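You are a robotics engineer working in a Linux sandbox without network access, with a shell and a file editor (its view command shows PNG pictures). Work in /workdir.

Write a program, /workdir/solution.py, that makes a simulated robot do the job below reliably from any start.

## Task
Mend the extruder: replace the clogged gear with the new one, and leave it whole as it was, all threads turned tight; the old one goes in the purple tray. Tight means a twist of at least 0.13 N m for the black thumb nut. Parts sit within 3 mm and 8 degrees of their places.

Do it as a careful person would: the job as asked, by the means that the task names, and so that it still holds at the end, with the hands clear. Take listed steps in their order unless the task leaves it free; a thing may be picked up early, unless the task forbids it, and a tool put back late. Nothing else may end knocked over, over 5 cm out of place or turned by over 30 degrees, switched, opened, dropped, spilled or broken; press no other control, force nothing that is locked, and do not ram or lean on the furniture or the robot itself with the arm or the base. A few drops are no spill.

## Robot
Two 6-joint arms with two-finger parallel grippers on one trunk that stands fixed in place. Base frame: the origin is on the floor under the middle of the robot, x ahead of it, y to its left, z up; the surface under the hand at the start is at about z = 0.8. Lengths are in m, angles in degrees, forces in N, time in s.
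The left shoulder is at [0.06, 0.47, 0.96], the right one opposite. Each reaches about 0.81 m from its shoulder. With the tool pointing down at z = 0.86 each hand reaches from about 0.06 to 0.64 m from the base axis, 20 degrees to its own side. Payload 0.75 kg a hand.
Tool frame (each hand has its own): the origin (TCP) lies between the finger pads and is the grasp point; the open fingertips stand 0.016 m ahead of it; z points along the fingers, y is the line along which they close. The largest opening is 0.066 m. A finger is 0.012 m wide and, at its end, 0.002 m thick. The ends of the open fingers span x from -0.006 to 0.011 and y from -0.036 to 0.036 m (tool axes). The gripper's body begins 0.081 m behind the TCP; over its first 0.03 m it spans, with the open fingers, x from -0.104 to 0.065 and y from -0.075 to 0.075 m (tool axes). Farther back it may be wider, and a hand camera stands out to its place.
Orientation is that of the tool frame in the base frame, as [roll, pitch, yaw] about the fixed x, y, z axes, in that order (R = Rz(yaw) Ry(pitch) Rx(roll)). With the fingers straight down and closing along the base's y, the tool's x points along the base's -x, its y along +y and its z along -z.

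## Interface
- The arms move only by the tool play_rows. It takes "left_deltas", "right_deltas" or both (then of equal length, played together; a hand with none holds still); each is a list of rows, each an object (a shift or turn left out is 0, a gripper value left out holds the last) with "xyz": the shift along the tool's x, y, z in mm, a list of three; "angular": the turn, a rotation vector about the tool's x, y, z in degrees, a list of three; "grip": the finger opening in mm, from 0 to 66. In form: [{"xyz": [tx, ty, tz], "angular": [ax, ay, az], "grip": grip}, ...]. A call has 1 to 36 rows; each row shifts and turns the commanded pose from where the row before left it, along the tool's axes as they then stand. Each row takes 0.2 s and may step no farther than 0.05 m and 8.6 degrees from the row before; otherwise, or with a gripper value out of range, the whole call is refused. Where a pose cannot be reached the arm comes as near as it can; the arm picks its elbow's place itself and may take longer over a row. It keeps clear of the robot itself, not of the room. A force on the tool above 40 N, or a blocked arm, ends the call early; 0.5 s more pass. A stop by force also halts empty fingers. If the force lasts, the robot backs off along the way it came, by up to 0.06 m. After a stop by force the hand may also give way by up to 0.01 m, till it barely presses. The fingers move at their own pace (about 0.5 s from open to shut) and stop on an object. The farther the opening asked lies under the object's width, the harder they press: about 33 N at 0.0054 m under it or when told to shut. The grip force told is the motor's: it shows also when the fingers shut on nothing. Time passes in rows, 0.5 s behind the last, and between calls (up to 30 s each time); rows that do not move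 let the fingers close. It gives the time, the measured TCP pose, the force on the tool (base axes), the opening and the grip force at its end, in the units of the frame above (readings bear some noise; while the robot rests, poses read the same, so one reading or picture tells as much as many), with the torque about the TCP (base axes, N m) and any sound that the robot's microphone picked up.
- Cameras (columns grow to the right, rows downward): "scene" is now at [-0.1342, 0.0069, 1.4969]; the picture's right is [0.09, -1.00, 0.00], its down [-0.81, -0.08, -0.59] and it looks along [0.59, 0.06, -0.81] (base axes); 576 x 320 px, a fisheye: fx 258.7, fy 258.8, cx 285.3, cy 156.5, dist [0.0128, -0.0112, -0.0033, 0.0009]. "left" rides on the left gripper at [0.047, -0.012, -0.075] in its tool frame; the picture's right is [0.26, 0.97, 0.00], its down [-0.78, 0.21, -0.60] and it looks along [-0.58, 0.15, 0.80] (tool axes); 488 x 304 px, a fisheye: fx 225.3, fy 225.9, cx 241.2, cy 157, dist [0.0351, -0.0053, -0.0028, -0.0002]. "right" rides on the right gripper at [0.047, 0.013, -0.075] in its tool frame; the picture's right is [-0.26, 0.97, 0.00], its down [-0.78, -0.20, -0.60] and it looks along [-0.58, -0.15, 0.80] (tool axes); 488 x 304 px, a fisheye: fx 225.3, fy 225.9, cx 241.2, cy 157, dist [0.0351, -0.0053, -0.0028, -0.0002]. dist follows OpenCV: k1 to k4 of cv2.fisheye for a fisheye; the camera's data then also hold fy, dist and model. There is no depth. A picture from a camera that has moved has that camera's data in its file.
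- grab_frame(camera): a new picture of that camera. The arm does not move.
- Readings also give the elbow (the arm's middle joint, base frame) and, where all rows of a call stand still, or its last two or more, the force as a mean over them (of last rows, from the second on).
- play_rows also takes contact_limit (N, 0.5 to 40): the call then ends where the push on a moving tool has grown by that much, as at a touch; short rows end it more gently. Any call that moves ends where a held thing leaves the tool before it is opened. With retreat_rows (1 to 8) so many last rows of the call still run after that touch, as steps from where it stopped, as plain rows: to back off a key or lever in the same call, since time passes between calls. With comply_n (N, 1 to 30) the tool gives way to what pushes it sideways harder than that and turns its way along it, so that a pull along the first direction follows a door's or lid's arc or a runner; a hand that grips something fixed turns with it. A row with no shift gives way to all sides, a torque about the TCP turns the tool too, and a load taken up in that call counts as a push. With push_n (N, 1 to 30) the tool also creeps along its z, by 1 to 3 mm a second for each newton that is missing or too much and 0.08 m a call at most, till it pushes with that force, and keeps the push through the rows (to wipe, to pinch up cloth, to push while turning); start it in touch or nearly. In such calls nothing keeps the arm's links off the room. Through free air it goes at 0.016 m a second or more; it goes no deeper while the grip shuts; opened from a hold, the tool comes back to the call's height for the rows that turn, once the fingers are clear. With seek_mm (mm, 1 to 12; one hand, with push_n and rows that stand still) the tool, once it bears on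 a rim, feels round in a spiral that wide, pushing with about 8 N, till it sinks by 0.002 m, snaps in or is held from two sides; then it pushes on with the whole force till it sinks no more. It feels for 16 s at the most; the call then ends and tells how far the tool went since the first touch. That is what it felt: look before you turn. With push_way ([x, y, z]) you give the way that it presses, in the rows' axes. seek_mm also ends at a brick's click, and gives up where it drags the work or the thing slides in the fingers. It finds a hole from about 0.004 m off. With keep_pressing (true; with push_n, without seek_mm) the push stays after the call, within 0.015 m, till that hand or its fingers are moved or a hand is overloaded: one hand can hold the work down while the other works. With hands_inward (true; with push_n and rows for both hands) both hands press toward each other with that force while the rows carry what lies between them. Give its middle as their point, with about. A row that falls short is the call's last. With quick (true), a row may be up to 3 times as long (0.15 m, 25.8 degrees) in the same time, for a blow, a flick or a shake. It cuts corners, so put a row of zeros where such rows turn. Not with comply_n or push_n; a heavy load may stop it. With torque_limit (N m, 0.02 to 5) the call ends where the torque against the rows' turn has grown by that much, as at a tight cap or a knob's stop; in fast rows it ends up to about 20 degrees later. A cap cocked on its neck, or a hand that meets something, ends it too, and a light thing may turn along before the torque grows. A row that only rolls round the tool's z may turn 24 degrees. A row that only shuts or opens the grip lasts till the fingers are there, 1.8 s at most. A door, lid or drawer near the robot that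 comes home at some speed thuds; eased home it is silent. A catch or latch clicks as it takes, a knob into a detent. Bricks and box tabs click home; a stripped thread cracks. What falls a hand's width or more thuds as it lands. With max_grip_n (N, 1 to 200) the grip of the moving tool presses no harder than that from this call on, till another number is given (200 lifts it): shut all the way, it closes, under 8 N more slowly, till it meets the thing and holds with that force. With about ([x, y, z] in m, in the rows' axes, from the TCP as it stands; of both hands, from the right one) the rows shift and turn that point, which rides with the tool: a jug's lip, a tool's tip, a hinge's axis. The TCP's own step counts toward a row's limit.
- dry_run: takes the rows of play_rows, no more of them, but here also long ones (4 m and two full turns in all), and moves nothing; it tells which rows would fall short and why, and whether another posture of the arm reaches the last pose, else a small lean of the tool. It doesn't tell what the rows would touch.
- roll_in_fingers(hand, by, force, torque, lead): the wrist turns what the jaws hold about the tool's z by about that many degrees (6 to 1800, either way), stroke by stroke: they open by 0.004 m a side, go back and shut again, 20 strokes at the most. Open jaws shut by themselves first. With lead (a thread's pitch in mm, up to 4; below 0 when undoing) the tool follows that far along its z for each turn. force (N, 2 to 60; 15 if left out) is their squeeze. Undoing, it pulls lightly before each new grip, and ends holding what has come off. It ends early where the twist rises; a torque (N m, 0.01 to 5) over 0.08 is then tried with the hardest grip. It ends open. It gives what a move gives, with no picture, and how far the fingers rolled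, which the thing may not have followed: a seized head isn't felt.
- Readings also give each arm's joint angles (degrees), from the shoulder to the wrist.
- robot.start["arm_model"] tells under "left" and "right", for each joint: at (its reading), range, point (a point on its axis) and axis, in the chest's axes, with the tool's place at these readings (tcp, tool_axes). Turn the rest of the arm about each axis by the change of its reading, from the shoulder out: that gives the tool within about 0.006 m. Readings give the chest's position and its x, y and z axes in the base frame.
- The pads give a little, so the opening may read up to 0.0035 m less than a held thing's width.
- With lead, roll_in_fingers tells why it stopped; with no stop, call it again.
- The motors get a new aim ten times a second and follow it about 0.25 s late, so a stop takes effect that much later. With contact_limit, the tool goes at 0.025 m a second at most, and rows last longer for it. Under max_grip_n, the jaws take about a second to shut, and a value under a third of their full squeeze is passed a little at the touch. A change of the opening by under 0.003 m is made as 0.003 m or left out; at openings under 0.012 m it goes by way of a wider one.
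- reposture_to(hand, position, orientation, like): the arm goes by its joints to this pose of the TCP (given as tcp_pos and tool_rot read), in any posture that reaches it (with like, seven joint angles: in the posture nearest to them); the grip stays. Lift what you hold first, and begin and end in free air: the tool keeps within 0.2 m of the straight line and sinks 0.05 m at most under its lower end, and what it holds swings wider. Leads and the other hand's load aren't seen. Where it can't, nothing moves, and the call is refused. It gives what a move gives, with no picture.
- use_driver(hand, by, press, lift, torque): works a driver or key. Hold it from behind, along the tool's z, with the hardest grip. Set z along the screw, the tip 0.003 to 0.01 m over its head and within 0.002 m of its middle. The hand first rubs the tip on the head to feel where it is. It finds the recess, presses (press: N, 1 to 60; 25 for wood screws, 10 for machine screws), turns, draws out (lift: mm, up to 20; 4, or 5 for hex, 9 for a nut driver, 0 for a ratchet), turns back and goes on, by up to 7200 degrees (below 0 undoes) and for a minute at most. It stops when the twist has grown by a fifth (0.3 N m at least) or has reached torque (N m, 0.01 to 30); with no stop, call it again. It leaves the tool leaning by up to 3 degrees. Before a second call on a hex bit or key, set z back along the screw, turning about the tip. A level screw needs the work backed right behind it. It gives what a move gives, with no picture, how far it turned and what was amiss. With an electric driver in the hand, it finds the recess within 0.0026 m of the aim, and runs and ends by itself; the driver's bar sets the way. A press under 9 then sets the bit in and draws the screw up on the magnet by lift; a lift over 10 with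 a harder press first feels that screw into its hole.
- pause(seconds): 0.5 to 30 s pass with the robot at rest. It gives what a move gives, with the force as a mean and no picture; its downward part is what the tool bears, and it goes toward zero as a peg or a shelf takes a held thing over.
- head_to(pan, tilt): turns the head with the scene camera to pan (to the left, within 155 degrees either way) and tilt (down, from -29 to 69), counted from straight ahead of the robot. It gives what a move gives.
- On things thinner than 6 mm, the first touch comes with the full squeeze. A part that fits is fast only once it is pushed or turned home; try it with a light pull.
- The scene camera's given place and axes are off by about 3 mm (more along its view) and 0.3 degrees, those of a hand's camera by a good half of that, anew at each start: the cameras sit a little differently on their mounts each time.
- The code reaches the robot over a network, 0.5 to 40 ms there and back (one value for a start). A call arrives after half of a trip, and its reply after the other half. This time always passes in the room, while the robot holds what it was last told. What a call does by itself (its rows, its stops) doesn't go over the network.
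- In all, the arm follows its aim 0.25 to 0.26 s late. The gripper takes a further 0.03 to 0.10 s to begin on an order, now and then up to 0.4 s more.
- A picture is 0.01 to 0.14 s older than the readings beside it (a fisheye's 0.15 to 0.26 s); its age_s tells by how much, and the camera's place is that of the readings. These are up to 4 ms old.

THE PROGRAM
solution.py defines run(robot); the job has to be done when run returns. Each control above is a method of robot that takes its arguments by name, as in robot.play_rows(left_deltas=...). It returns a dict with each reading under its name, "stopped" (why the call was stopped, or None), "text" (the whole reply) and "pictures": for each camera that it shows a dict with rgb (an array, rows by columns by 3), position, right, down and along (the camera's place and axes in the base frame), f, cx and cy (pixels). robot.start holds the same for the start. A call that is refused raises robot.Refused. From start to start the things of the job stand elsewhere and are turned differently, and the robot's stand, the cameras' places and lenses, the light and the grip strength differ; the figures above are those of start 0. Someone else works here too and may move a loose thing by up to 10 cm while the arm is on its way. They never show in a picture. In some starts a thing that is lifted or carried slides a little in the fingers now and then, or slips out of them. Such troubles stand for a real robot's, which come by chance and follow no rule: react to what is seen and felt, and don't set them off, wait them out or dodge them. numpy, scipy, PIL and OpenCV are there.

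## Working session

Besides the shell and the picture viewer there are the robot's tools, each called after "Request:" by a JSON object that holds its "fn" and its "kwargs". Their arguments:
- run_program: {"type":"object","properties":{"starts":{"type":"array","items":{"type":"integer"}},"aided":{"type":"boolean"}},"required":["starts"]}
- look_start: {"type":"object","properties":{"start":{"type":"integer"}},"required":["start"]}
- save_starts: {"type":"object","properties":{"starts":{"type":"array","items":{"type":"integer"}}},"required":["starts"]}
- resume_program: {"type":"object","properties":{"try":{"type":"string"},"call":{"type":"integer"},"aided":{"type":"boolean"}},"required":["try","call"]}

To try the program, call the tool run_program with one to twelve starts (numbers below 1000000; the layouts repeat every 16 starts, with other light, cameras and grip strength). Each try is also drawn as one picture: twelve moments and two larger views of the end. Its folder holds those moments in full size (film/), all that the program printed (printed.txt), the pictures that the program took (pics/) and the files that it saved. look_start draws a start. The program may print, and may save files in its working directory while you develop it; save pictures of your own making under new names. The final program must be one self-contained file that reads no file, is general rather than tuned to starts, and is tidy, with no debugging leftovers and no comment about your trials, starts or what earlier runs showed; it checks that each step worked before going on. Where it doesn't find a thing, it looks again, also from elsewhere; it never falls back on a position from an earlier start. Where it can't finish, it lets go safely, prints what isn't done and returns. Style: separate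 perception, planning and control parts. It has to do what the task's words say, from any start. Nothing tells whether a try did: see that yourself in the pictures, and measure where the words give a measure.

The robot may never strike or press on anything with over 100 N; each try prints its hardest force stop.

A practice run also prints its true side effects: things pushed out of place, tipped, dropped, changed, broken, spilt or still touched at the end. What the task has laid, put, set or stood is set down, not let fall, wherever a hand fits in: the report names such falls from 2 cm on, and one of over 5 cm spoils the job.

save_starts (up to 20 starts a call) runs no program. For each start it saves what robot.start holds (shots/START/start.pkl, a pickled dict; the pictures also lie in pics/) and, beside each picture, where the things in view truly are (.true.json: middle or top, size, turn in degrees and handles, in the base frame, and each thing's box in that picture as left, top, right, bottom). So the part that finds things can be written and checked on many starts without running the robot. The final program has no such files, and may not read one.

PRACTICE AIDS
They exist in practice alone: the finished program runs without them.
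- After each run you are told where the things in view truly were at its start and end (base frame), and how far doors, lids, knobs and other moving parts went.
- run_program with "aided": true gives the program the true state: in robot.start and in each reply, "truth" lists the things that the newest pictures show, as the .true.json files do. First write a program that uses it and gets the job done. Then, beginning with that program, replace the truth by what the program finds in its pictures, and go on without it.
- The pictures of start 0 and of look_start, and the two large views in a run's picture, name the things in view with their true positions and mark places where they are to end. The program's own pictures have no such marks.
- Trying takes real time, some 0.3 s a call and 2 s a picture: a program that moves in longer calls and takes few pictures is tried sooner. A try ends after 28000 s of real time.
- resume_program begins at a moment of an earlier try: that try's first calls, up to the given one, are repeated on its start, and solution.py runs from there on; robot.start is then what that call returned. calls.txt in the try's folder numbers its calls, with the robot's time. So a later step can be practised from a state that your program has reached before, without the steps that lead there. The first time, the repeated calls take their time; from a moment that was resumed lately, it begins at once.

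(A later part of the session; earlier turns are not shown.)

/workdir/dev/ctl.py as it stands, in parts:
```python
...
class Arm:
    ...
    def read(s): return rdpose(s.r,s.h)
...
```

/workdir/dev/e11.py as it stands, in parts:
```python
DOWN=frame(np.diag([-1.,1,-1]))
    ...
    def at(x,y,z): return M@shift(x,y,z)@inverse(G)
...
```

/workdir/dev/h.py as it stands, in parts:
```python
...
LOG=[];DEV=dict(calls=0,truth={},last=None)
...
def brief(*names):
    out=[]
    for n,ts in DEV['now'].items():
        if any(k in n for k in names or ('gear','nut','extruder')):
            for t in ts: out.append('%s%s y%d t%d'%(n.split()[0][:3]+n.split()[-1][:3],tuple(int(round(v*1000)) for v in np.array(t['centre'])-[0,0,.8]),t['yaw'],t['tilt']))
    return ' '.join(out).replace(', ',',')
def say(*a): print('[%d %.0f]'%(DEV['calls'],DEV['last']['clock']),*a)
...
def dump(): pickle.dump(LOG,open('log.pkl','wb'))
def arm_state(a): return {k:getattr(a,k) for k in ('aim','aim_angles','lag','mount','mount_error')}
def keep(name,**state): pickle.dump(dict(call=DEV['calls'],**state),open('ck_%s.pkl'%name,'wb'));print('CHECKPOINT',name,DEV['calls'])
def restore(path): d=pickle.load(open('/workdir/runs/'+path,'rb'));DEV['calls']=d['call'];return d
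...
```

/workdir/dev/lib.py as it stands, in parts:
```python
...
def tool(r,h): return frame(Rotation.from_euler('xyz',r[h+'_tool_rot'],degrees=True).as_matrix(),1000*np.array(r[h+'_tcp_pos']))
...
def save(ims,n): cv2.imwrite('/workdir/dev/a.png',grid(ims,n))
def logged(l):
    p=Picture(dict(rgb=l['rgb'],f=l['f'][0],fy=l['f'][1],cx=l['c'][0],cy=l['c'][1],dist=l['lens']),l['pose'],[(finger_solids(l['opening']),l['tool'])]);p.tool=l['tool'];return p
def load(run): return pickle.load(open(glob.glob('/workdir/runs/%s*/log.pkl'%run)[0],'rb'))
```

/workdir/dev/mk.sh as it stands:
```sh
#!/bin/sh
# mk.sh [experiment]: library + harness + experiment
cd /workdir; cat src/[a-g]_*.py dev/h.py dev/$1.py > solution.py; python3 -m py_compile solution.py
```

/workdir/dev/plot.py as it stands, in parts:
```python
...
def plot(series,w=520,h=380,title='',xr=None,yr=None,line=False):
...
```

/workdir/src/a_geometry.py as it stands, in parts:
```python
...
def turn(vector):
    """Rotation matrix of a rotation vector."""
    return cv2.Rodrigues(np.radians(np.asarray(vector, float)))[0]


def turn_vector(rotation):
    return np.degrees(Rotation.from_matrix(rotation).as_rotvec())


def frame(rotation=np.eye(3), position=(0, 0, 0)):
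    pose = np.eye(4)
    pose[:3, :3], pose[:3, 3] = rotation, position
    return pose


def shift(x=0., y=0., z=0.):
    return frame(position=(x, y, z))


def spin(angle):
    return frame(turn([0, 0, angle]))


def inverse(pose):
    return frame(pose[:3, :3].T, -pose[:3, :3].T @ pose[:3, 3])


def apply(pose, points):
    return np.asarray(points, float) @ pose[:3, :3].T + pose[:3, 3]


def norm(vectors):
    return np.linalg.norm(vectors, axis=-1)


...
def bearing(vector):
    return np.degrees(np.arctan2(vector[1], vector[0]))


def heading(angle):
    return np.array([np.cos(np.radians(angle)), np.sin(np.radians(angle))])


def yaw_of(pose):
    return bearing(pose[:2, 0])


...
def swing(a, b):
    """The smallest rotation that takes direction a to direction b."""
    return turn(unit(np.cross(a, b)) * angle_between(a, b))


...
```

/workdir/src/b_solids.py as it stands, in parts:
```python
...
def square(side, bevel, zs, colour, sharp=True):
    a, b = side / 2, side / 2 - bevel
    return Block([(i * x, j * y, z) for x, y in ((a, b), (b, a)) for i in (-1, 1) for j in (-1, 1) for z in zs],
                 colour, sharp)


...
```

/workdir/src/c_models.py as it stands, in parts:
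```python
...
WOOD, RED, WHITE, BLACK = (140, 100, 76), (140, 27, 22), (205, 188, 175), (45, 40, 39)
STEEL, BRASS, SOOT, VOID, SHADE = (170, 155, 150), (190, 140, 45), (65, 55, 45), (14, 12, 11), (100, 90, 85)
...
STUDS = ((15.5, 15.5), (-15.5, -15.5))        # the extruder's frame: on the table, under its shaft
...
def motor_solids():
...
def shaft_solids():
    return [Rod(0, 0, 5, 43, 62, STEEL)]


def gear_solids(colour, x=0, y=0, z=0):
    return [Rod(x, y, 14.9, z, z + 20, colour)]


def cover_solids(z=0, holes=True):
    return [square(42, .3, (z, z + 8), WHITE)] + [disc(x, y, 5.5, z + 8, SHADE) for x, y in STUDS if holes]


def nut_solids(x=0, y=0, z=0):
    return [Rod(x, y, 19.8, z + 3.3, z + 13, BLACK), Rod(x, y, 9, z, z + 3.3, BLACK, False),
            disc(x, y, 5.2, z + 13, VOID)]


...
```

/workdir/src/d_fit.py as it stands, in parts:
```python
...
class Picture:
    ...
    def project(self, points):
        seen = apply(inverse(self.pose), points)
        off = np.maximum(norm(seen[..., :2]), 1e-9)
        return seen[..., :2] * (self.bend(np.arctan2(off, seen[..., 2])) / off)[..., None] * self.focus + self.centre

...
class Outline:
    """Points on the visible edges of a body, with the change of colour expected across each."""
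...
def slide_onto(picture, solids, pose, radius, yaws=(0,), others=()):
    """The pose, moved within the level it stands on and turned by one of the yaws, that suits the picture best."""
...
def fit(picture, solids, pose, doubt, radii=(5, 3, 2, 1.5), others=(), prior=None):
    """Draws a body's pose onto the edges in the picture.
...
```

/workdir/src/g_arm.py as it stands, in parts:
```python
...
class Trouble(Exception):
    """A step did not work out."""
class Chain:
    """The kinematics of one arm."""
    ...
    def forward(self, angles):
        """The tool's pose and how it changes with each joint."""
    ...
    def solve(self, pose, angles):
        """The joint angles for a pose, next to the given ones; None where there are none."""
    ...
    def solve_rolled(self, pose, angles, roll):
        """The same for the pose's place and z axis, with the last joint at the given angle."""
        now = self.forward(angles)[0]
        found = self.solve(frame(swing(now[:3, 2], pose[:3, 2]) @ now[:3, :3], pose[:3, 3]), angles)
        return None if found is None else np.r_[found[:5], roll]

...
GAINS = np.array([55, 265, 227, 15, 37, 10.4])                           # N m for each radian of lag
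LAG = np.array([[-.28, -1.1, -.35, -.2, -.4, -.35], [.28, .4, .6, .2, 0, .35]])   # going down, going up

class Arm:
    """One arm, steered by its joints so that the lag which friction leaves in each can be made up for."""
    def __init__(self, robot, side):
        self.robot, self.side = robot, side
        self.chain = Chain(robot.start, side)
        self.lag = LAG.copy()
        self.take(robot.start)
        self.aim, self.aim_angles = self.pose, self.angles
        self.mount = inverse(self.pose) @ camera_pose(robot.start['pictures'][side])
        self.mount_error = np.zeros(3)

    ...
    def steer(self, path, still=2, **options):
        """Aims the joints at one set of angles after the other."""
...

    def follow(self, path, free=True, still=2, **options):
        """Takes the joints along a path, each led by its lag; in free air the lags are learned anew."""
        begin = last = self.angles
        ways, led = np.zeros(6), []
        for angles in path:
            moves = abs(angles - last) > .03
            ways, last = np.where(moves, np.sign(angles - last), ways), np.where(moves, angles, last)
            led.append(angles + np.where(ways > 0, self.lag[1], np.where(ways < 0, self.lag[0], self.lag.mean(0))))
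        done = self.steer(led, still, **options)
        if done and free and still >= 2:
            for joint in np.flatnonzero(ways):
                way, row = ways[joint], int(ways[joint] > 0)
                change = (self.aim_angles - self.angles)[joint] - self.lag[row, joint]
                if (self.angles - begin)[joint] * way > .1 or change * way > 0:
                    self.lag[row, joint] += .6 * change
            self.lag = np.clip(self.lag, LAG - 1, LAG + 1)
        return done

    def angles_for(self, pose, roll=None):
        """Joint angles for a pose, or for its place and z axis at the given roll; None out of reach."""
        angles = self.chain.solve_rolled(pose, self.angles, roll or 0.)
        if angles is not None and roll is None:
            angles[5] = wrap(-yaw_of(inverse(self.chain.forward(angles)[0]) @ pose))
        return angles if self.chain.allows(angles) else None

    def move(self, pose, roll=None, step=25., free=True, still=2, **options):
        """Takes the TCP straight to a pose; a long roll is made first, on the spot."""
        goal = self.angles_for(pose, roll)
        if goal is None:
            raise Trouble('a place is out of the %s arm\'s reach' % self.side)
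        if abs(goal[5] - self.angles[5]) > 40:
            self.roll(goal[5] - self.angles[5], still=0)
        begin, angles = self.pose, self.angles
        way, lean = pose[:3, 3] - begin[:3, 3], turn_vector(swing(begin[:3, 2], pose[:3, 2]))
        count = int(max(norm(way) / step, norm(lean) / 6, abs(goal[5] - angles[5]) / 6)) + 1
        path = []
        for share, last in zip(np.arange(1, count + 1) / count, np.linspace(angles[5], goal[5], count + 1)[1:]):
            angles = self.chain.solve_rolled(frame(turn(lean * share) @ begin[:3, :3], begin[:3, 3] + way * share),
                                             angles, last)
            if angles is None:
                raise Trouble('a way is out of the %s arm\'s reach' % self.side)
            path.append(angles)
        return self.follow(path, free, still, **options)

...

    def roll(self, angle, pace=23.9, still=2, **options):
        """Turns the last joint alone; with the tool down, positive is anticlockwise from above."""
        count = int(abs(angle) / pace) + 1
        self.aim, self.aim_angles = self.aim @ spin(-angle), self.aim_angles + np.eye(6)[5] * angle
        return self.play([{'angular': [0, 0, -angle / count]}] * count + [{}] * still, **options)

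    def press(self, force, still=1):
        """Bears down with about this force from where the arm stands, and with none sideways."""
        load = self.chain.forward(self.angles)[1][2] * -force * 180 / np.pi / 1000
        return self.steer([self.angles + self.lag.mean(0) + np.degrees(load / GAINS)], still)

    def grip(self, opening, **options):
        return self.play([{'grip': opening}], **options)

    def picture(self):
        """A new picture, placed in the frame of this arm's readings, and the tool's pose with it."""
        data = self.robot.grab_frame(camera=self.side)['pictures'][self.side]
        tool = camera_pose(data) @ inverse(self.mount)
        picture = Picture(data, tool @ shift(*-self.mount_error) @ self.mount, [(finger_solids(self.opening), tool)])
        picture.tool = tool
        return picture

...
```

View /workdir/dev/a.png

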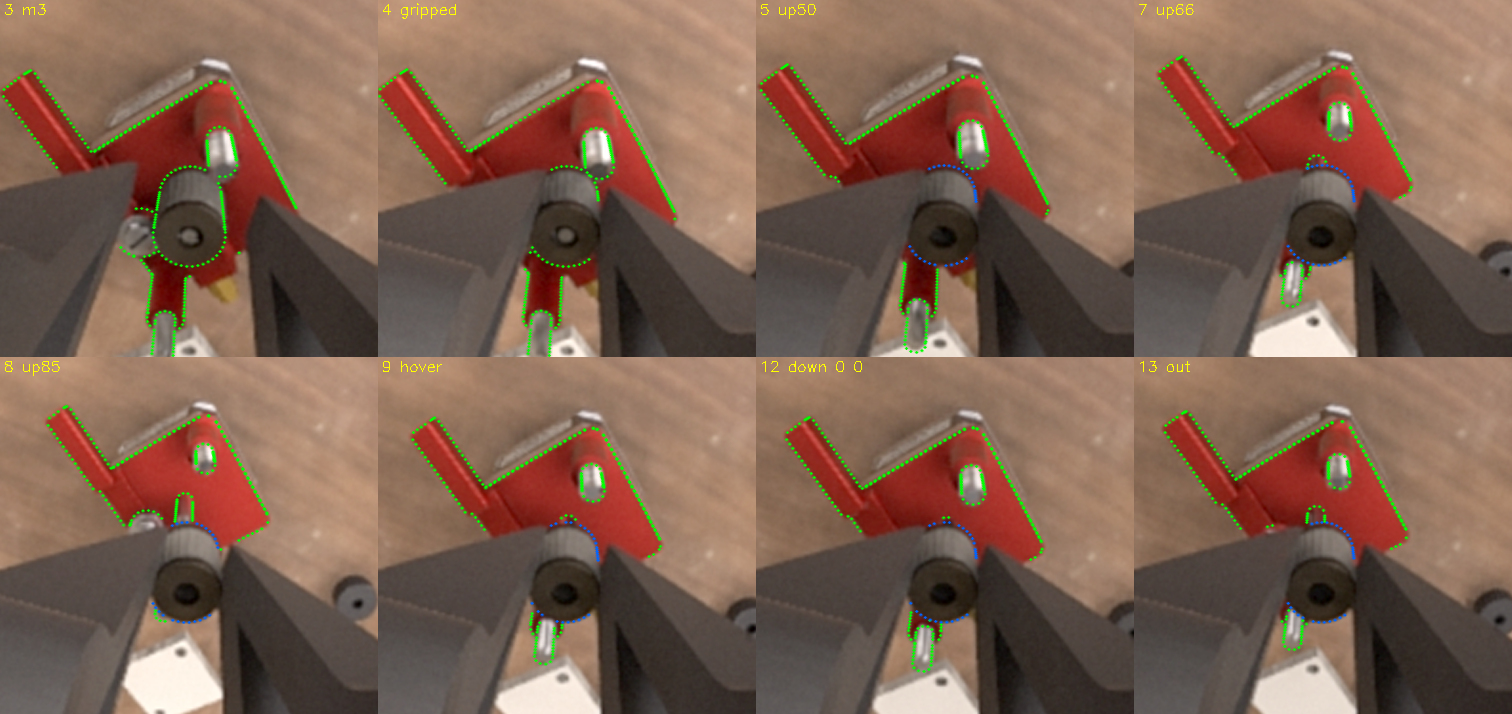

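```bash
cd /workdir && cat > dev/t9.py <<'E'
exec(open('/workdir/dev/lib.py').read());exec(open('/workdir/src/g_arm.py').read())
L=load('018');st=pickle.load(open('shots/7/start.pkl','rb'));ch=Chain(st,'left')
ck=pickle.load(open('runs/018_start7/ck_gear.pkl','rb'));M=ck['M'];G=ck['G'];q=ck['L']['aim_angles']
gear=gear_solids(SOOT);bare=motor_solids()+shaft_solids()
for i,l in enumerate(L[8:],8):
    p=logged(l);M,s=fit(p,bare,M,(5,5,5,2,2,4),others=[(gear,p.tool@G)])
    q=ch.solve(p.tool,q);tm=[t for n,ts in l['truth'].items() for t in ts if 'clog' in n][0]
    print(i,l['tag'].ljust(10),'q',q,'M',M[:3,3],'tip',(p.tool@G)[:3,3],'true',1000*np.array(tm['centre']))
print(ch.forward(q)[1][:3])
E
python3 dev/t9.py
```

```text
8 up85       q [50.67 20.62 89.7  -0.88 67.68 77.99] M [354.2 122.9 801.5] tip [349.51 123.92 886.04] true [352. 129. 897.]
9 hover      q [50.71 22.07 91.59 -1.27 64.18 78.38] M [354.19 125.21 799.64] tip [350.68 124.05 865.73] true [353. 129. 877.]
10 hover      q [50.66 22.17 91.33 -1.33 64.13 78.14] M [354.44 125.19 799.96] tip [352.24 123.17 866.29] true [355. 128. 877.]
11 hover      q [50.63 22.14 91.68 -1.34 64.3  78.33] M [354.22 125.17 799.86] tip [350.65 125.53 864.68] true [353. 131. 876.]
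12 down 0 0   q [50.7  22.43 91.88 -1.52 63.4  78.58] M [354.42 124.91 799.45] tip [351.9  124.07 861.63] true [354. 129. 873.]
13 out        q [50.69 21.75 91.18 -1.38 65.42 78.67] M [354.25 124.88 799.74] tip [349.88 125.98 870.11] true [353. 131. 881.]
14 hover      q [50.68 22.28 91.55 -1.63 64.11 78.72] M [354.17 125.12 799.73] tip [351.99 124.91 864.31] true [354. 130. 875.]
15 hover      q [50.4  22.38 91.33 -0.82 64.56 77.75] M [354.34 124.88 799.33] tip [351.   124.92 864.47] true [354. 130. 876.]
16 hover      q [50.45 22.23 91.59 -1.16 64.16 78.32] M [354.24 125.12 799.74] tip [351.84 125.32 864.44] true [354. 131. 876.]
17 down 1 0   q [50.47 23.   92.13 -1.31 62.91 78.39] M [353.94 125.1  799.43] tip [352.28 125.19 855.94] true [355. 130. 867.]
18 out        q [50.74 21.65 91.36 -1.46 65.15 78.72] M [353.84 124.97 800.  ] tip [349.94 125.75 870.08] true [352. 131. 881.]
19 hover      q [50.28 22.21 91.45 -0.81 64.67 78.27] M [353.56 125.51 799.77] tip [351.16 126.2  865.25] true [354. 131. 876.]
20 hover      q [50.46 22.12 91.71 -1.28 64.81 78.37] M [353.02 125.33 799.85] tip [350.14 127.97 864.63] true [353. 133. 876.]
21 hover      q [50.35 22.11 91.68 -0.95 64.51 78.03] M [353.83 125.32 799.67] tip [350.78 126.69 864.87] true [353. 132. 876.]
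22 down 0 1   q [50.42 22.82 92.52 -1.21 62.69 78.32] M [353.59 125.51 799.31] tip [351.55 126.21 855.47] true [354. 131. 867.]
23 out        q [50.69 21.26 91.87 -1.19 64.82 78.42] M [353.21 125.73 800.05] tip [348.7  126.3  870.56] true [351. 132. 882.]
24 hover      q [50.74 21.56 92.27 -1.39 64.11 78.4 ] M [352.82 126.15 799.77] tip [348.96 126.58 866.43] true [352. 132. 878.]
25 hover      q [50.67 21.59 92.46 -1.2  63.78 78.35] M [352.71 125.86 799.62] tip [348.9  126.37 865.27] true [352. 132. 876.]
26 hover      q [50.61 21.62 92.48 -0.96 63.9  78.47] M [353.07 125.75 798.98] tip [348.12 126.67 864.87] true [351. 132. 876.]
27 down -1 0  q [50.39 21.79 92.89 -0.5  62.7  78.1 ] M [353.32 125.81 799.49] tip [349.46 125.13 861.73] true [352. 131. 873.]
28 out        q [50.43 21.31 91.8  -0.8  64.77 78.29] M [353.15 126.27 799.73] tip [349.54 126.29 870.55] true [352. 132. 882.]
29 hover      q [50.86 22.24 91.34 -1.3  64.82 78.97] M [353.19 125.55 799.72] tip [349.02 124.45 865.53] true [352. 130. 877.]
30 hover      q [50.72 21.7  92.31 -0.96 63.72 78.57] M [353.   125.83 799.93] tip [348.53 124.88 865.07] true [351. 130. 876.]
31 hover      q [50.68 21.91 91.78 -1.   64.23 78.48] M [353.69 125.89 799.78] tip [349.41 124.44 866.  ] true [352. 130. 877.]
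32 down 0 -1  q [50.73 22.13 92.36 -1.19 63.   78.81] M [353.64 125.63 799.44] tip [350.23 123.83 861.65] true [353. 129. 873.]
33 out        q [50.73 21.26 91.62 -1.11 64.93 78.58] M [353.55 125.79 799.97] tip [348.97 125.12 871.8 ] true [352. 130. 883.]
34 hover      q [50.47 22.12 91.57 -1.14 64.36 78.17] M [353.44 126.2  799.81] tip [351.36 125.47 865.43] true [354. 131. 877.]
35 hover      q [50.36 21.98 91.91 -0.92 64.04 77.97] M [353.07 126.19 799.87] tip [351.   125.99 864.85] true [354. 131. 876.]
36 hover      q [50.36 22.06 91.76 -0.91 64.18 78.18] M [353.25 126.28 800.22] tip [351.18 125.82 864.94] true [354. 131. 876.]
37 down 2 0   q [50.39 22.62 92.51 -1.13 62.78 78.17] M [353.09 126.04 799.32] tip [351.53 126.1  857.1 ] true [354. 131. 868.]
38 out        q [50.53 21.22 91.87 -0.86 64.61 78.21] M [353.65 125.53 800.05] tip [349.33 125.66 870.91] true [352. 131. 882.]
39 hover      q [50.89 21.97 91.95 -1.02 64.04 78.44] M [353.6  125.62 799.81] tip [347.93 123.74 864.72] true [350. 129. 876.]
40 hover      q [50.86 22.09 91.61 -1.01 64.68 78.84] M [353.13 125.56 799.58] tip [347.7 124.4 865.4] true [350. 130. 877.]
41 hover      q [50.73 22.12 91.67 -0.84 63.86 78.51] M [353.76 125.37 799.5 ] tip [349.8  122.41 864.98] true [352. 128. 876.]
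42 down 0 -2  q [50.61 22.34 92.03 -0.95 63.09 78.16] M [353.86 125.54 799.29] tip [351.1  122.88 861.58] true [353. 128. 873.]
43 out        q [50.49 21.42 91.5  -0.89 65.04 78.16] M [353.74 125.84 799.91] tip [349.8  125.75 871.13] true [352. 131. 883.]
[[-6.01 -0.65 -3.51 -2.45 -2.2  -0.  ]
 [-5.02  0.79  4.26 -1.99  2.7  -0.  ]
 [-0.   -7.83 -4.95 -0.05 -0.13 -0.  ]]
```

```bash
cd /workdir && cat > dev/e12.py <<'E'
@guarded
def run(robot):
    ck=restore('018_start7/ck_gear.pkl');L=Arm(robot,'left');vars(L).update(ck['L'])
    np.set_printoptions(precision=2)
    L.move(shift(z=20)@L.pose)
    rec=[];q0=L.aim_angles.copy();E=np.eye(6)
    for wig in (0,1.5):
        for j,st in ((0,.08),(2,.1),(3,.15),(4,.12)):
            q=q0.copy();sg=1
            for d in [1]*14+[-1]*14:
                q=q+E[j]*st*d;sg=-sg
                L.steer([q+E[5]*wig*sg],still=0);rec.append((wig,j,L.aim_angles.copy(),L.angles.copy(),L.pose.copy(),DEV['last']['clock']))
    pickle.dump(rec,open('rec.pkl','wb'));print(DEV['last']['text'])
E
dev/mk.sh e12; sed -n '305,312p' runs/018_start7/calls.txt; cat dev/plot.py
```

```text
305 368.3 s grab_frame
306 369.6 s play_rows
307 369.6 s grab_frame
308 370.8 s play_rows
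309 370.8 s grab_frame
310 372.3 s play_rows
311 373.6 s play_rows
312 373.6 s grab_frame
import numpy as np,cv2
def plot(series,w=520,h=380,title='',xr=None,yr=None,line=False):
    im=np.full((h,w,3),255,np.uint8);cols=[(200,0,0),(0,0,220),(0,150,0),(0,140,255),(160,0,160),(0,0,0),(150,150,0)]
    X=np.concatenate([np.asarray(s[0],float) for s in series]);Y=np.concatenate([np.asarray(s[1],float) for s in series])
    xr=xr or (X.min(),X.max()+1e-9);yr=yr or (Y.min(),Y.max()+1e-9)
    f=lambda x,y:(int(45+(x-xr[0])/(xr[1]-xr[0])*(w-55)),int(h-22-(y-yr[0])/(yr[1]-yr[0])*(h-42)))
    def ticks(a,b):
        st=10**np.floor(np.log10((b-a)/3));st*=1 if (b-a)/st<9 else 2 if (b-a)/st<18 else 5
        return np.arange(np.ceil(a/st),np.floor(b/st)+1)*st
    for x in ticks(*xr): cv2.line(im,f(x,yr[0]),f(x,yr[1]),(220,220,220));cv2.putText(im,'%g'%round(x,6),(f(x,0)[0]-10,h-6),0,.4,(0,0,0))
    for y in ticks(*yr): cv2.line(im,f(xr[0],y),f(xr[1],y),(220,220,220));cv2.putText(im,'%g'%round(y,6),(2,f(0,y)[1]+4),0,.4,(0,0,0))
    for s,c in zip(series,cols*9):
        P=[f(x,y) for x,y in zip(s[0],s[1])]
        for p in P: cv2.circle(im,p,2,c,-1)
        if line: cv2.polylines(im,[np.array(P,np.int32)],False,c)
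    cv2.putText(im,title,(50,14),0,.5,(0,0,0));return im
def grid(ims,n):
    ims=list(ims)
    while len(ims)%n: ims.append(np.zeros_like(ims[0]))
    return np.vstack([np.hstack(ims[i:i+n]) for i in range(0,len(ims),n)])
```

Request:
{"fn": "resume_program", "kwargs": {"try": "018_start7", "call": 309}}

```text
start 7: the program ran to its end; ended at 541 s after 225 calls; force stops 0; side effects: drive wheel old is still touched; picture: runs/019_start7/film.png
truly, at the start (base frame, m): extruder motor middle [0.354, 0.109, 0.839], turned -31.0 degrees; new gear middle [0.233, -0.148, 0.81], turned -144.0 degrees; extruder cover middle [0.358, 0.116, 0.869], turned -31.0 degrees; black thumb nut middle [0.337, 0.111, 0.88], turned -31.0 degrees; black thumb nut middle [0.38, 0.122, 0.88], turned -31.0 degrees; worn tray top [0.343, -0.149, 0.804], turned 158.0 degrees; purple tray middle [0.343, -0.149, 0.811], turned 158.0 degrees; sanding block middle [0.54, -0.1, 0.815], turned -75.0 degrees; grey printed cover middle [0.525, 0.06, 0.815], turned -90.0 degrees; hex key middle [0.62, 0.04, 0.802], turned -85.0 degrees; purple misprint middle [0.56, 0.2, 0.818], turned -90.0 degrees; green misprint middle [0.58, 0.145, 0.817], turned -90.0 degrees; scrap mill crank middle [0.68, 0.363, 0.935], turned to 0.0 degrees (shut 0.0, open 360.0); orange printed mount middle [0.69, 0.03, 0.81], turned -90.0 degrees; steel parts dish middle [0.72, -0.08, 0.821], turned -90.0 degrees; kitchen scale middle [0.65, -0.28, 0.809], turned -90.0 degrees
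truly, at the end (base frame, m): extruder motor middle [0.354, 0.122, 0.839], turned -9.0 degrees; new gear middle [0.233, -0.148, 0.81], turned -144.0 degrees; extruder cover middle [0.432, 0.211, 0.804], turned -10.0 degrees; black thumb nut middle [0.331, 0.224, 0.806], turned 5.0 degrees; clogged gear middle [0.354, 0.127, 0.925], turned -13.0 degrees; worn tray top [0.343, -0.149, 0.804], turned 158.0 degrees; grey printed cover middle [0.525, 0.06, 0.815], turned -90.0 degrees; purple tray middle [0.343, -0.149, 0.811], turned 158.0 degrees; hex key middle [0.62, 0.04, 0.802], turned -85.0 degrees; sanding block middle [0.54, -0.1, 0.815], turned -75.0 degrees; kitchen scale tare button middle [0.564, -0.335, 0.819], slid to -0.0 (shut 0.0, open 0.002); brass insert of the orange mount middle [0.69, 0.03, 0.824], slid to 0.0 (shut 0.0, open 0.01); orange printed mount middle [0.69, 0.03, 0.81], turned -90.0 degrees; brass insert of the blue mount middle [0.71, 0.12, 0.824], slid to 0.0 (shut 0.0, open 0.01); blue printed mount middle [0.71, 0.12, 0.81], turned -90.0 degrees; kitchen scale middle [0.65, -0.28, 0.809], turned -90.0 degrees
truly, parts that move: scrap mill crank turns from 0 (shut) to 360 (open) degrees: 0 at the start, 0 to 0 on the way, 0 at the end; kitchen scale tare button slides from 0 (shut) to 2 (open) mm: -0 at the start, -0 to -0 on the way, -0 at the end; brass insert of the blue mount slides from 0 (shut) to 10 (open) mm: 0 at the start, 0 to 0 on the way, 0 at the end; brass insert of the orange mount slides from 0 (shut) to 10 (open) mm: 0 at the start, 0 to 0 on the way, 0 at the end
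clock: 540.7
left_tcp_pos: [0.3504, 0.1222, 0.944]
left_tool_rot: [-177.3, 1.4, -152.3]
left_contact_force: [0.9, -0.2, -0.5]
left_ft_torque: [0.04, 0.03, -0.05]
left_width: 0.0133
left_finger_force: 33.2
left_joint angles: [50.5, 19.0, 0.0, 86.7, -0.8, 71.4, 78.3]
left_elbow: [0.1579, 0.3509, 1.2243]
right_tcp_pos: [0.326, -0.3033, 1.0539]
right_tool_rot: [178.8, 0.5, -179.7]
right_contact_force: [0.2, 0.6, -0.3]
right_ft_torque: [0.01, 0.03, 0.0]
right_width: 0.0661
right_finger_force: 0.0
right_joint angles: [31.6, -9.3, 0.0, 101.6, 0.8, 86.7, 31.2]
right_elbow: [0.0691, -0.465, 1.2662]
left joints allow a turn about the tool's z of: [250.0, -90.0]
chest position: [-0.0001, 0.0001, 0.96]
chest axes: [[1.0, 0.0, 0.0], [0.0, 1.0, 0.0], [0.0, 0.0, 1.0]]
head pan, tilt: [9.5, 68.6]
```

```bash
cd /workdir && cat > dev/t10.py <<'E'
exec(open('/workdir/dev/lib.py').read())
R=pickle.load(open('runs/019_start7/rec.pkl','rb'));ims=[]
for k in range(8):
    r=R[28*k:28*k+28];j=r[0][1];A=np.array([x[2] for x in r]);Q=np.array([x[3] for x in r])
    ims.append(plot([(np.arange(28),A[:,j]-A[0,j])]+[(np.arange(28),Q[:,i]-(A[0,i] if i==j else Q[0,i])) for i in range(5)],390,380,'wig%g J%d'%(r[0][0],j+1),line=True))
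save(ims,4)
E
python3 dev/t10.py
```

```text
(no output)
```

View /workdir/dev/a.png

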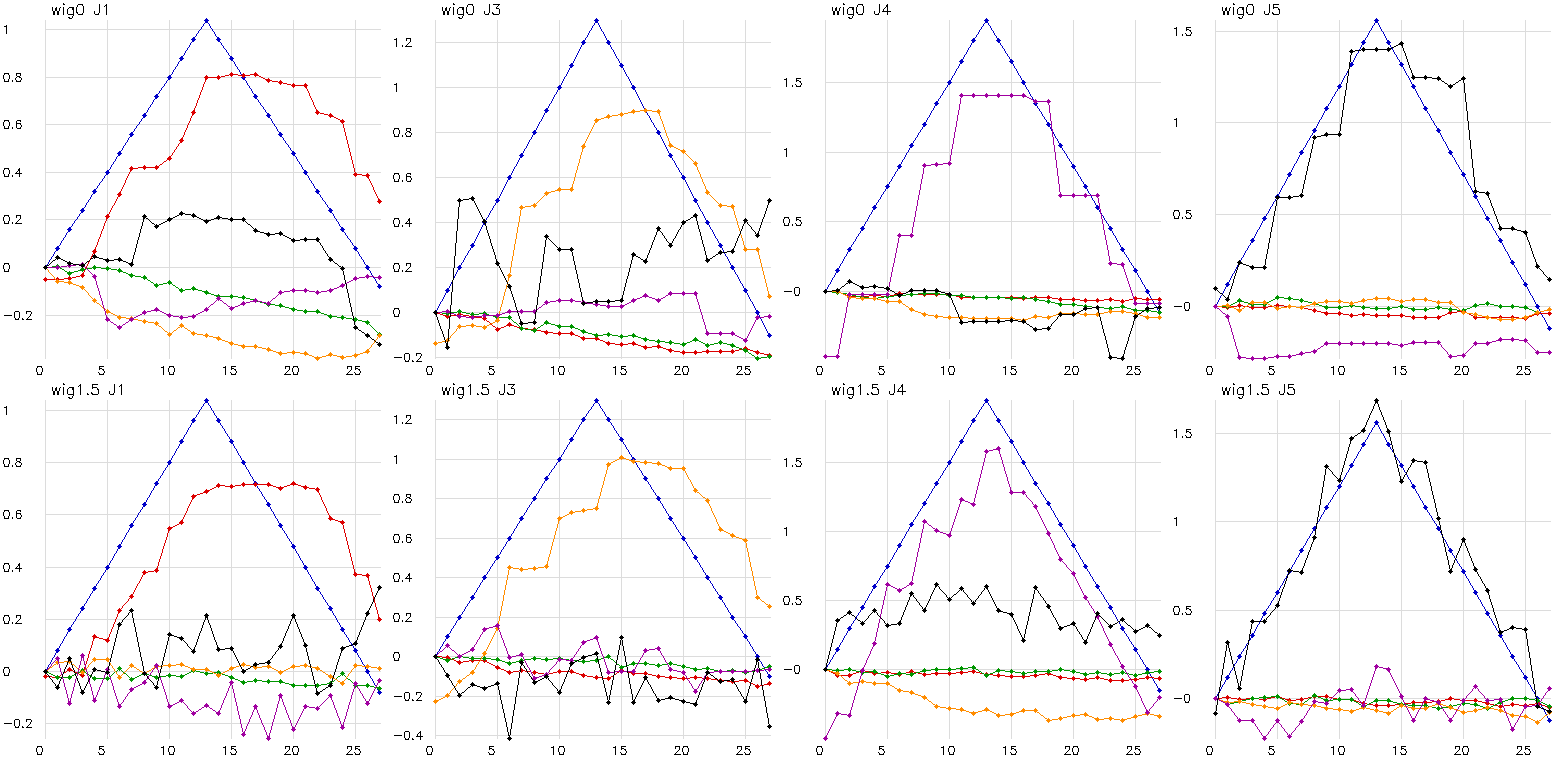

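```bash
cd /workdir && cat > dev/e13.py <<'E'
@guarded
def run(robot):
    ck=restore('018_start7/ck_gear.pkl');L=Arm(robot,'left');vars(L).update(ck['L']);G=ck['G']
    np.set_printoptions(precision=2);rng=np.random.default_rng(0);E=np.eye(6)
    home=shift(z=25)@L.pose;L.move(home);L.lag=LAG.copy()
    def tip(): return (L.pose@G)[:3,3]
    def slopes():
        T,J=L.chain.forward(L.angles);return J[:3]+np.cross(np.radians(J[3:].T),(T@G)[:3,3]-T[:3,3]).T
    for wig in (0,2,6):
      for n in range(6):
        T=shift(*rng.normal(0,3,2),0)@home;goal=(T@G)[:3,3]
        L.move(shift(z=10)@T,free=False);L.move(T,free=False);out=[(tip()-goal).round(1)]
        aim=L.aim_angles.copy();aim[[0,2]]=(L.angles+LAG.mean(0))[[0,2]];aim[1]=L.angles[1]+LAG[1,1]-.35
        def go(a): L.steer([a+E[5]*wig,a] if wig else [a],still=0)
        for k in range(6):
            e=(goal-tip())[:2]
            if norm(e)<.35 and k: break
            aim[3:5]+=np.linalg.solve(slopes()[:2,3:5],e);go(aim);out.append(round(float(norm((goal-tip())[:2])),1))
        a=tip();q=L.angles.copy();aim[1]+=.35+.6;go(aim);print(wig,*out,'descent',tip()-a,L.angles-q,'exp',slopes()[:,1]*(L.angles-q)[1])
E
dev/mk.sh e13
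```

```text
(no output)
```

Request:
{"fn": "resume_program", "kwargs": {"try": "018_start7", "call": 309}}

```text
start 7: the program ran to its end; ended at 476 s after 109 calls; force stops 0; side effects: drive wheel old is still touched; picture: runs/020_start7/film.png
truly, at the start (base frame, m): extruder motor middle [0.354, 0.109, 0.839], turned -31.0 degrees; new gear middle [0.233, -0.148, 0.81], turned -144.0 degrees; extruder cover middle [0.358, 0.116, 0.869], turned -31.0 degrees; black thumb nut middle [0.337, 0.111, 0.88], turned -31.0 degrees; black thumb nut middle [0.38, 0.122, 0.88], turned -31.0 degrees; worn tray top [0.343, -0.149, 0.804], turned 158.0 degrees; purple tray middle [0.343, -0.149, 0.811], turned 158.0 degrees; sanding block middle [0.54, -0.1, 0.815], turned -75.0 degrees; grey printed cover middle [0.525, 0.06, 0.815], turned -90.0 degrees; hex key middle [0.62, 0.04, 0.802], turned -85.0 degrees; purple misprint middle [0.56, 0.2, 0.818], turned -90.0 degrees; green misprint middle [0.58, 0.145, 0.817], turned -90.0 degrees; scrap mill crank middle [0.68, 0.363, 0.935], turned to 0.0 degrees (shut 0.0, open 360.0); orange printed mount middle [0.69, 0.03, 0.81], turned -90.0 degrees; steel parts dish middle [0.72, -0.08, 0.821], turned -90.0 degrees; kitchen scale middle [0.65, -0.28, 0.809], turned -90.0 degrees
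truly, at the end (base frame, m): extruder motor middle [0.354, 0.122, 0.839], turned -9.0 degrees; new gear middle [0.233, -0.148, 0.81], turned -144.0 degrees; extruder cover middle [0.432, 0.211, 0.804], turned -10.0 degrees; black thumb nut middle [0.331, 0.224, 0.806], turned 5.0 degrees; clogged gear middle [0.353, 0.13, 0.914], turned -14.0 degrees; worn tray top [0.343, -0.149, 0.804], turned 158.0 degrees; grey printed cover middle [0.525, 0.06, 0.815], turned -90.0 degrees; purple tray middle [0.343, -0.149, 0.811], turned 158.0 degrees; hex key middle [0.62, 0.04, 0.802], turned -85.0 degrees; sanding block middle [0.54, -0.1, 0.815], turned -75.0 degrees; kitchen scale tare button middle [0.564, -0.335, 0.819], slid to -0.0 (shut 0.0, open 0.002); brass insert of the orange mount middle [0.69, 0.03, 0.824], slid to 0.0 (shut 0.0, open 0.01); orange printed mount middle [0.69, 0.03, 0.81], turned -90.0 degrees; brass insert of the blue mount middle [0.71, 0.12, 0.824], slid to 0.0 (shut 0.0, open 0.01); blue printed mount middle [0.71, 0.12, 0.81], turned -90.0 degrees; scrap mill crank middle [0.68, 0.363, 0.935], turned to 0.0 degrees (shut 0.0, open 360.0)
truly, parts that move: scrap mill crank turns from 0 (shut) to 360 (open) degrees: 0 at the start, 0 to 0 on the way, 0 at the end; kitchen scale tare button slides from 0 (shut) to 2 (open) mm: -0 at the start, -0 to -0 on the way, -0 at the end; brass insert of the orange mount slides from 0 (shut) to 10 (open) mm: 0 at the start, 0 to 0 on the way, 0 at the end; brass insert of the blue mount slides from 0 (shut) to 10 (open) mm: 0 at the start, 0 to 0 on the way, 0 at the end
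0 [-0.  -0.2 -2.1] 0.3 descent [ 0.9  -0.38 -5.  ] [-0.    0.59  0.07 -0.12 -0.46  0.02] exp [-0.38  0.46 -4.7 ]
0 [ 0.4  0.2 -2.7] 0.5 0.3 descent [-0.96  1.76 -7.62] [-0.03  0.92  0.06 -0.03  0.16 -0.  ] exp [-0.62  0.75 -7.28]
0 [ 0.7 -0.6 -2.2] 0.6 2.1 0.3 descent [-0.88  0.83 -6.11] [0.   0.77 0.01 0.03 0.09 0.  ] exp [-0.5   0.61 -6.02]
0 [ 0.2  0.1 -2. ] 0.4 0.4 0.5 2.2 0.7 0.6 descent [ 1.35 -1.18 -3.4 ] [ 0.01  0.44  0.   -0.09 -0.54 -0.18] exp [-0.27  0.32 -3.47]
0 [ 0.3  0.6 -2.4] 0.8 0.7 1.2 0.9 0.8 1.6 descent [-0.81  1.37 -6.02] [-0.01  0.74  0.04 -0.04  0.15  0.01] exp [-0.48  0.59 -5.83]
0 [ 0.5  0.2 -2.7] 0.9 0.7 2.0 0.4 0.4 0.9 descent [-0.66  0.58 -5.62] [ 0.    0.72 -0.01  0.03  0.06  0.01] exp [-0.46  0.56 -5.61]
2 [-0.1  0.  -3.2] 0.2 descent [-0.91  1.45 -7.22] [-0.05  0.94 -0.02  0.04  0.22  0.28] exp [-0.62  0.77 -7.32]
2 [ 0.4 -0.5 -2.7] 0.2 descent [-0.98  0.8  -7.22] [ 0.01  0.94 -0.03  0.05  0.12  0.1 ] exp [-0.61  0.76 -7.38]
2 [-0.1  0.4 -3. ] 0.8 0.8 1.2 0.2 descent [-1.21  1.86 -7.62] [-0.01  0.98 -0.03 -0.04  0.35  0.21] exp [-0.65  0.8  -7.68]
2 [ 0.5  0.5 -1.9] 0.4 0.3 descent [-0.06  0.38 -6.02] [-0.02  0.78 -0.02 -0.01 -0.08  0.05] exp [-0.51  0.61 -6.15]
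2 [ 2.  -0.5 -3. ] 1.3 0.3 descent [-0.84  0.02 -5.91] [ 0.03  0.75 -0.    0.1  -0.04 -0.19] exp [-0.51  0.61 -5.91]
2 [ 0.1 -0.3 -1.8] 0.6 0.7 0.4 0.3 descent [ 0.16  0.08 -5.21] [-0.    0.65  0.01 -0.05 -0.17  0.41] exp [-0.41  0.51 -5.14]
6 [-0.   0.1 -2.3] 2.1 0.2 descent [ 0.33  0.01 -6.31] [-0.03  0.78  0.03 -0.01 -0.28 -0.  ] exp [-0.51  0.61 -6.21]
6 [ 1.3  0.4 -2.8] 0.3 descent [-0.64  0.93 -7.52] [-0.01  0.98 -0.05 -0.01  0.1   0.41] exp [-0.65  0.8  -7.71]
6 [ 0.5  0.3 -5. ] 0.4 1.6 0.9 0.3 descent [-1.18  0.28 -6.92] [-0.01  0.89 -0.02  0.22  0.05 -0.08] exp [-0.62  0.75 -7.  ]
6 [ 0.8  0.4 -2.7] 0.2 descent [-0.42  0.21 -6.21] [ 0.03  0.79  0.   -0.01 -0.09  0.22] exp [-0.52  0.63 -6.22]
6 [ 0.9  0.3 -1.5] 0.6 0.3 descent [-0.39  0.63 -6.02] [-0.02  0.78 -0.02  0.01  0.02  0.2 ] exp [-0.51  0.61 -6.14]
6 [0.9 0.  0.3] 0.6 0.7 0.5 0.5 1.4 0.9 descent [-0.63  0.41 -6.72] [-0.03  0.85  0.01  0.12 -0.04  0.03] exp [-0.54  0.65 -6.69]
```

```bash
cd /workdir
python3 - <<'E'
s=open('src/g_arm.py').read()
a=s.index('    def follow(');b=s.index('    def angles_for')
s=s[:a]+'''    def follow(self, path, still=2, **options):
        """Takes the joints along a path, each led by its lag."""
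        last, lag, led = self.angles, LAG.mean(0), []
        for angles in path:
            lag = np.where(angles > last + .03, LAG[1], np.where(angles < last - .03, LAG[0], lag))
            last = np.where(abs(angles - last) > .03, angles, last)
            led.append(angles + lag)
        return self.steer(led, still, **options)

'''+s[b:]
a=s.index('    def move(');b=s.index('    def roll(')
s=s[:a]+'''    def plan(self, poses, roll=None, step=25.):
        """Joint angles along straight lines through the poses, with the last joint turning evenly."""
        begin, angles, path = self.pose, self.angles, []
        for pose in poses:
            goal = self.angles_for(pose, roll)
            if goal is None:
                raise Trouble('a place is out of the %s arm\\'s reach' % self.side)
            way, lean = pose[:3, 3] - begin[:3, 3], turn_vector(swing(begin[:3, 2], pose[:3, 2]))
            count = int(max(norm(way) / step, norm(lean) / 6, abs(goal[5] - angles[5]) / 6)) + 1
            for share, last in zip(np.arange(1, count + 1) / count, np.linspace(angles[5], goal[5], count + 1)[1:]):
                between = frame(turn(lean * share) @ begin[:3, :3], begin[:3, 3] + way * share)
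                angles = self.chain.solve_rolled(between, angles, last)
                if angles is None:
                    raise Trouble('a way is out of the %s arm\\'s reach' % self.side)
                path.append(angles)
            begin = pose
        return path

    def move(self, *poses, roll=None, step=25., still=2, **options):
        """Takes the TCP through the poses; a long roll is made first, on the spot."""
        goal = self.angles_for(poses[0], roll)
        if goal is not None and abs(goal[5] - self.angles[5]) > 40:
            self.roll(goal[5] - self.angles[5], still=0)
        return self.follow(self.plan(poses, roll, step), still, **options)

    def land(self, pose, roll=None, rise=9., free=True, **options):
        """Comes down on a pose, each joint always from the same side, and learns what it still misses by."""
        goal = shift(*self.trim) @ pose
        aside = 2.5 * heading(bearing(pose[:3, 3] - self.chain.shoulder) + 90)
        top = shift(*aside, rise) @ goal
        self.move(top, roll=roll, still=0)
        done = self.move(shift(z=.65 * rise) @ goal, goal, roll=roll, step=3.5, **options)
        miss = np.clip(pose[:3, 3] - self.pose[:3, 3], -3, 3) * [1, 1, free]
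        self.trim = np.clip(self.trim + .75 * miss, -4, 4)
        return done

'''+s[b:]
s=s.replace("        self.lag = LAG.copy()\n","        self.trim = np.zeros(3)\n").replace("self.lag.mean(0)","LAG.mean(0)")
s=s.replace("[.28, .4, .6, .2, 0, .35]","[.28, .2, .55, .2, 0, .35]")
open('src/g_arm.py','w').write(s)
s=open('dev/h.py').read()
s=s.replace("'lag',","'trim',")
open('dev/h.py','w').write(s)
E
cat > dev/t11.py <<'E'
exec(open('/workdir/dev/lib.py').read())
l=load('018')[8];mount=inverse(l['tool'])@l['pose'];DOWN=frame(np.diag([-1.,1,-1]))
def info(solids,T,others,tool,opening):
    l2=dict(l,pose=tool@mount,tool=tool,opening=opening);p=logged(l2);o=Outline(p,solids,T,others);piv=shift(z=70)
    def m(step): return ((p.project(apply(T@piv@frame(turn(step[3:]),step[:3])@inverse(piv),o.points))-o.pixels)*o.normals).sum(1)
    J=np.array([m(.01*a)/.01 for a in np.eye(6)]).T
    return len(o),np.sqrt(np.diag(np.linalg.inv(J.T@J/1.0+np.diag(1/np.array([3,3,2,1,1,3.])**2))))
S=motor_solids()+gear_solids(BRASS,z=44)
for yaw in (0,90,180,270):
    tool=shift(z=81+15)@spin(yaw)@DOWN
    print('cover',yaw,'cam',(tool@mount)[:2,3],*info(S,np.eye(4),[(cover_solids(),shift(z=80))],tool,41),*info(cover_solids(),shift(z=80),[(S,np.eye(4))],tool,41)[:1])
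for yaw in (45,225):
    tool=shift(z=93)@spin(yaw)@DOWN
    print('gear',yaw,'cam',(tool@mount)[:2,3],*info(motor_solids()+shaft_solids(),np.eye(4),[(gear_solids(BRASS),shift(z=63))],tool,13.3))
for x,y in STUDS:
  for yaw in range(0,360,45):
    tool=shift(x,y,99)@spin(yaw)@DOWN
    print('nut',x,yaw,'cam',(tool@mount)[:2,3],*info(S+cover_solids(65,False),np.eye(4),[(nut_solids(),shift(x,y,79))],tool,18.5))
E
python3 dev/t11.py
```

```text
cover 0 cam [-46.41 -11.83] 67 [0.45 0.3  0.93 0.68 0.93 0.44] 155
cover 90 cam [ 11.83 -46.41] 131 [0.27 0.3  0.63 0.78 0.65 0.23] 156
cover 180 cam [46.41 11.83] 119 [0.38 0.23 0.7  0.63 0.81 0.22] 139
cover 270 cam [-11.83  46.41] 61 [0.38 0.36 1.02 0.82 0.84 0.49] 156
gear 45 cam [-24.46 -41.18] 240 [0.08 0.13 0.27 0.28 0.19 0.12]
gear 225 cam [24.46 41.18] 239 [0.09 0.17 0.34 0.37 0.21 0.13]
nut 15.5 0 cam [-30.91   3.67] 188 [0.08 0.06 0.27 0.39 0.24 0.15]
nut 15.5 45 cam [ -8.96 -25.68] 131 [0.06 0.11 0.23 0.58 0.4  0.22]
nut 15.5 90 cam [ 27.33 -30.91] 213 [0.12 0.09 0.3  0.28 0.29 0.16]
nut 15.5 135 cam [56.68 -8.96] 157 [0.15 0.08 0.38 0.35 0.33 0.2 ]
nut 15.5 180 cam [61.91 27.33] 153 [0.16 0.13 0.29 0.37 0.34 0.23]
nut 15.5 225 cam [39.96 56.68] 75 [0.2  0.22 0.37 0.55 0.51 0.41]
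nut 15.5 270 cam [ 3.67 61.91] 116 [0.1  0.14 0.32 0.3  0.38 0.22]
nut 15.5 315 cam [-25.68  39.96] 99 [0.16 0.14 0.49 0.31 0.59 0.32]
nut -15.5 0 cam [-61.91 -27.33] 122 [0.16 0.13 0.32 0.43 0.34 0.31]
nut -15.5 45 cam [-39.96 -56.68] 111 [0.19 0.19 0.29 0.41 0.49 0.28]
nut -15.5 90 cam [ -3.67 -61.91] 147 [0.1  0.13 0.3  0.32 0.41 0.29]
nut -15.5 135 cam [ 25.68 -39.96] 143 [0.13 0.13 0.45 0.31 0.54 0.22]
nut -15.5 180 cam [30.91 -3.67] 194 [0.08 0.06 0.27 0.42 0.25 0.15]
nut -15.5 225 cam [ 8.96 25.68] 119 [0.06 0.1  0.24 0.46 0.44 0.19]
nut -15.5 270 cam [-27.33  30.91] 187 [0.12 0.09 0.3  0.28 0.3  0.21]
nut -15.5 315 cam [-56.68   8.96] 131 [0.15 0.08 0.4  0.37 0.31 0.23]
```

```bash
cd /workdir && cat > dev/e14.py <<'E'
DOWN=frame(np.diag([-1.,1,-1]))
def seen(p,solids,T,doubt,others=(),radii=(5,3,2,1.5),prior=None):
    T,sh=fit(p,solids,T,doubt,radii,others,prior);LOG[p.n]['fits'].append(Outline(p,solids,T,others).pixels);return T,sh
class W: pass
def look(w,tag,D=(3,3,2,1,1,3),GD=(1,1,1,.5,.5,.01)):
    p=w.L.picture(tag);o=[(w.held,p.tool@w.G)] if w.held else []
    w.M,s1=seen(p,w.on,w.M,D,o);s2=0
    if w.held:
        g,s2=seen(p,w.held,p.tool@w.G,GD,[(w.on,w.M)]);w.G=inverse(p.tool)@g;rel=inverse(w.M)@g
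    else: rel=inverse(w.M)@p.tool@DOWN
    say(tag,'%.2f %.2f'%(s1,s2),'G',w.G[:3,3],'rel',rel[:3,3],rel[:2,2]*57.3,'%.1f'%yaw_of(rel),'F',w.L.force,'%.2f'%w.L.torque[2],brief(*w.names));return rel
def far(w,tag,solids,T,yaws=(0,),D=(5,5,2,.5,.5,5),r=40):
    p=w.L.picture(tag);T,sc=slide_onto(p,solids,T,r,yaws);T,sh=seen(p,solids,T,D);say(tag,'%.2f %.2f'%(sc,sh),T[:3,3],yaw_of(T).round(1));return T
def pick(w,solids,T,h,opening,roll=None,D=(5,5,2,.5,.5,5)):
    L=w.L;L.move(shift(z=max(0,930-L.pose[2,3]))@L.pose,T@shift(z=130)@DOWN,roll=roll);L.grip(opening);T=far(w,'hi',solids,T,D=D)
    L.move(T@shift(z=55)@DOWN,roll=roll);T=far(w,'mid',solids,T,D=D,r=12)
    for k in range(3):
        L.land(T@shift(z=h)@DOWN,roll,still=3);T=far(w,'low',solids,T,D=D,r=3);G=inverse(L.pose)@T
        if abs(G[0,3])<.7 and abs(G[2,3]-h)<1.2: break
    L.grip(0);G[1,3]=0;w.G=G;w.held=solids;say('gripped',L.opening,G[:3,3]);L.move(shift(z=30)@L.pose,shift(z=125-h)@L.pose)
def insert(w,place,z0,depth,roll=None,GD=(1,1,1,.5,.5,.01),tol=.7):
    L=w.L;at=lambda z:w.M@place@shift(z=z)@inverse(w.G)
    L.move(at(z0+30),roll=roll);look(w,'over',GD=GD,D=(5,5,3,1,1,3))
    for k in range(3):
        L.land(at(z0+3),roll,still=3);rel=inverse(place)@look(w,'hover',GD=GD)
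        if norm(rel[:2,3])<1.2: break
    for k in range(6):
        L.land(at(z0-depth),roll,free=False,still=3,rise=9+depth);rel=inverse(place)@look(w,'peck',GD=GD)
        if (rel[2,3]<z0-2 if depth>3 else norm(rel[:2,3])<tol): return True
        L.move(shift(z=5+depth)@L.pose,still=0)
@guarded
def run(robot):
    ck=restore('018_start7/ck_gear.pkl');L=Arm(robot,'left');ck['L'].pop('lag');vars(L).update(ck['L'])
    w=W();w.L=L;w.M=ck['M'];w.G=ck['G'];w.held=gear_solids(SOOT);w.on=motor_solids()+shaft_solids();w.names=('clog','motor')
    insert(w,spin(yaw_of(inverse(w.M)@L.pose@w.G)),62,4.5)
    L.move(w.M@shift(z=41)@spin(yaw_of(inverse(w.M)@L.pose@w.G))@inverse(w.G),step=4);look(w,'seated')
    L.press(0);L.grip(26);w.held=None;w.on=motor_solids()+gear_solids(SOOT,z=44);look(w,'open')
    w.names=('extruder',);level=w.M[:3,:3]@turn([0,0,-yaw_of(w.M)]);z=w.M[2,3]
    pick(w,cover_solids(),frame(level,(430,207,z))@spin(-10+90),18.5,56)
    w.held=[square(42,.3,(0,8),WHITE)]
    insert(w,spin(90),78,4.5,GD=(1,1,1,.5,.5,1))
    L.move(w.M@shift(z=62)@spin(90)@inverse(w.G),step=4);look(w,'seated',GD=(1,1,1,.5,.5,1))
    L.press(0);L.grip(56);w.held=None;w.on+=cover_solids(65,False);L.move(shift(z=25)@L.pose);look(w,'open')
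    keep('cover',L=arm_state(L),M=w.M)
    w.names=('nut','motor')
    pick(w,nut_solids(),frame(level,(380,219,z)),20.5,36,roll=150)
    x,y=STUDS[0];insert(w,shift(x,y),77.5,2,roll=150)
    keep('nut',L=arm_state(L),M=w.M,G=w.G)
    L.press(5)
    for k in range(4): L.roll(-75);look(w,'turn')
    L.press(0);L.grip(34);w.held=None;look(w,'open')
E
dev/mk.sh e14
```

```text
(no output)
```

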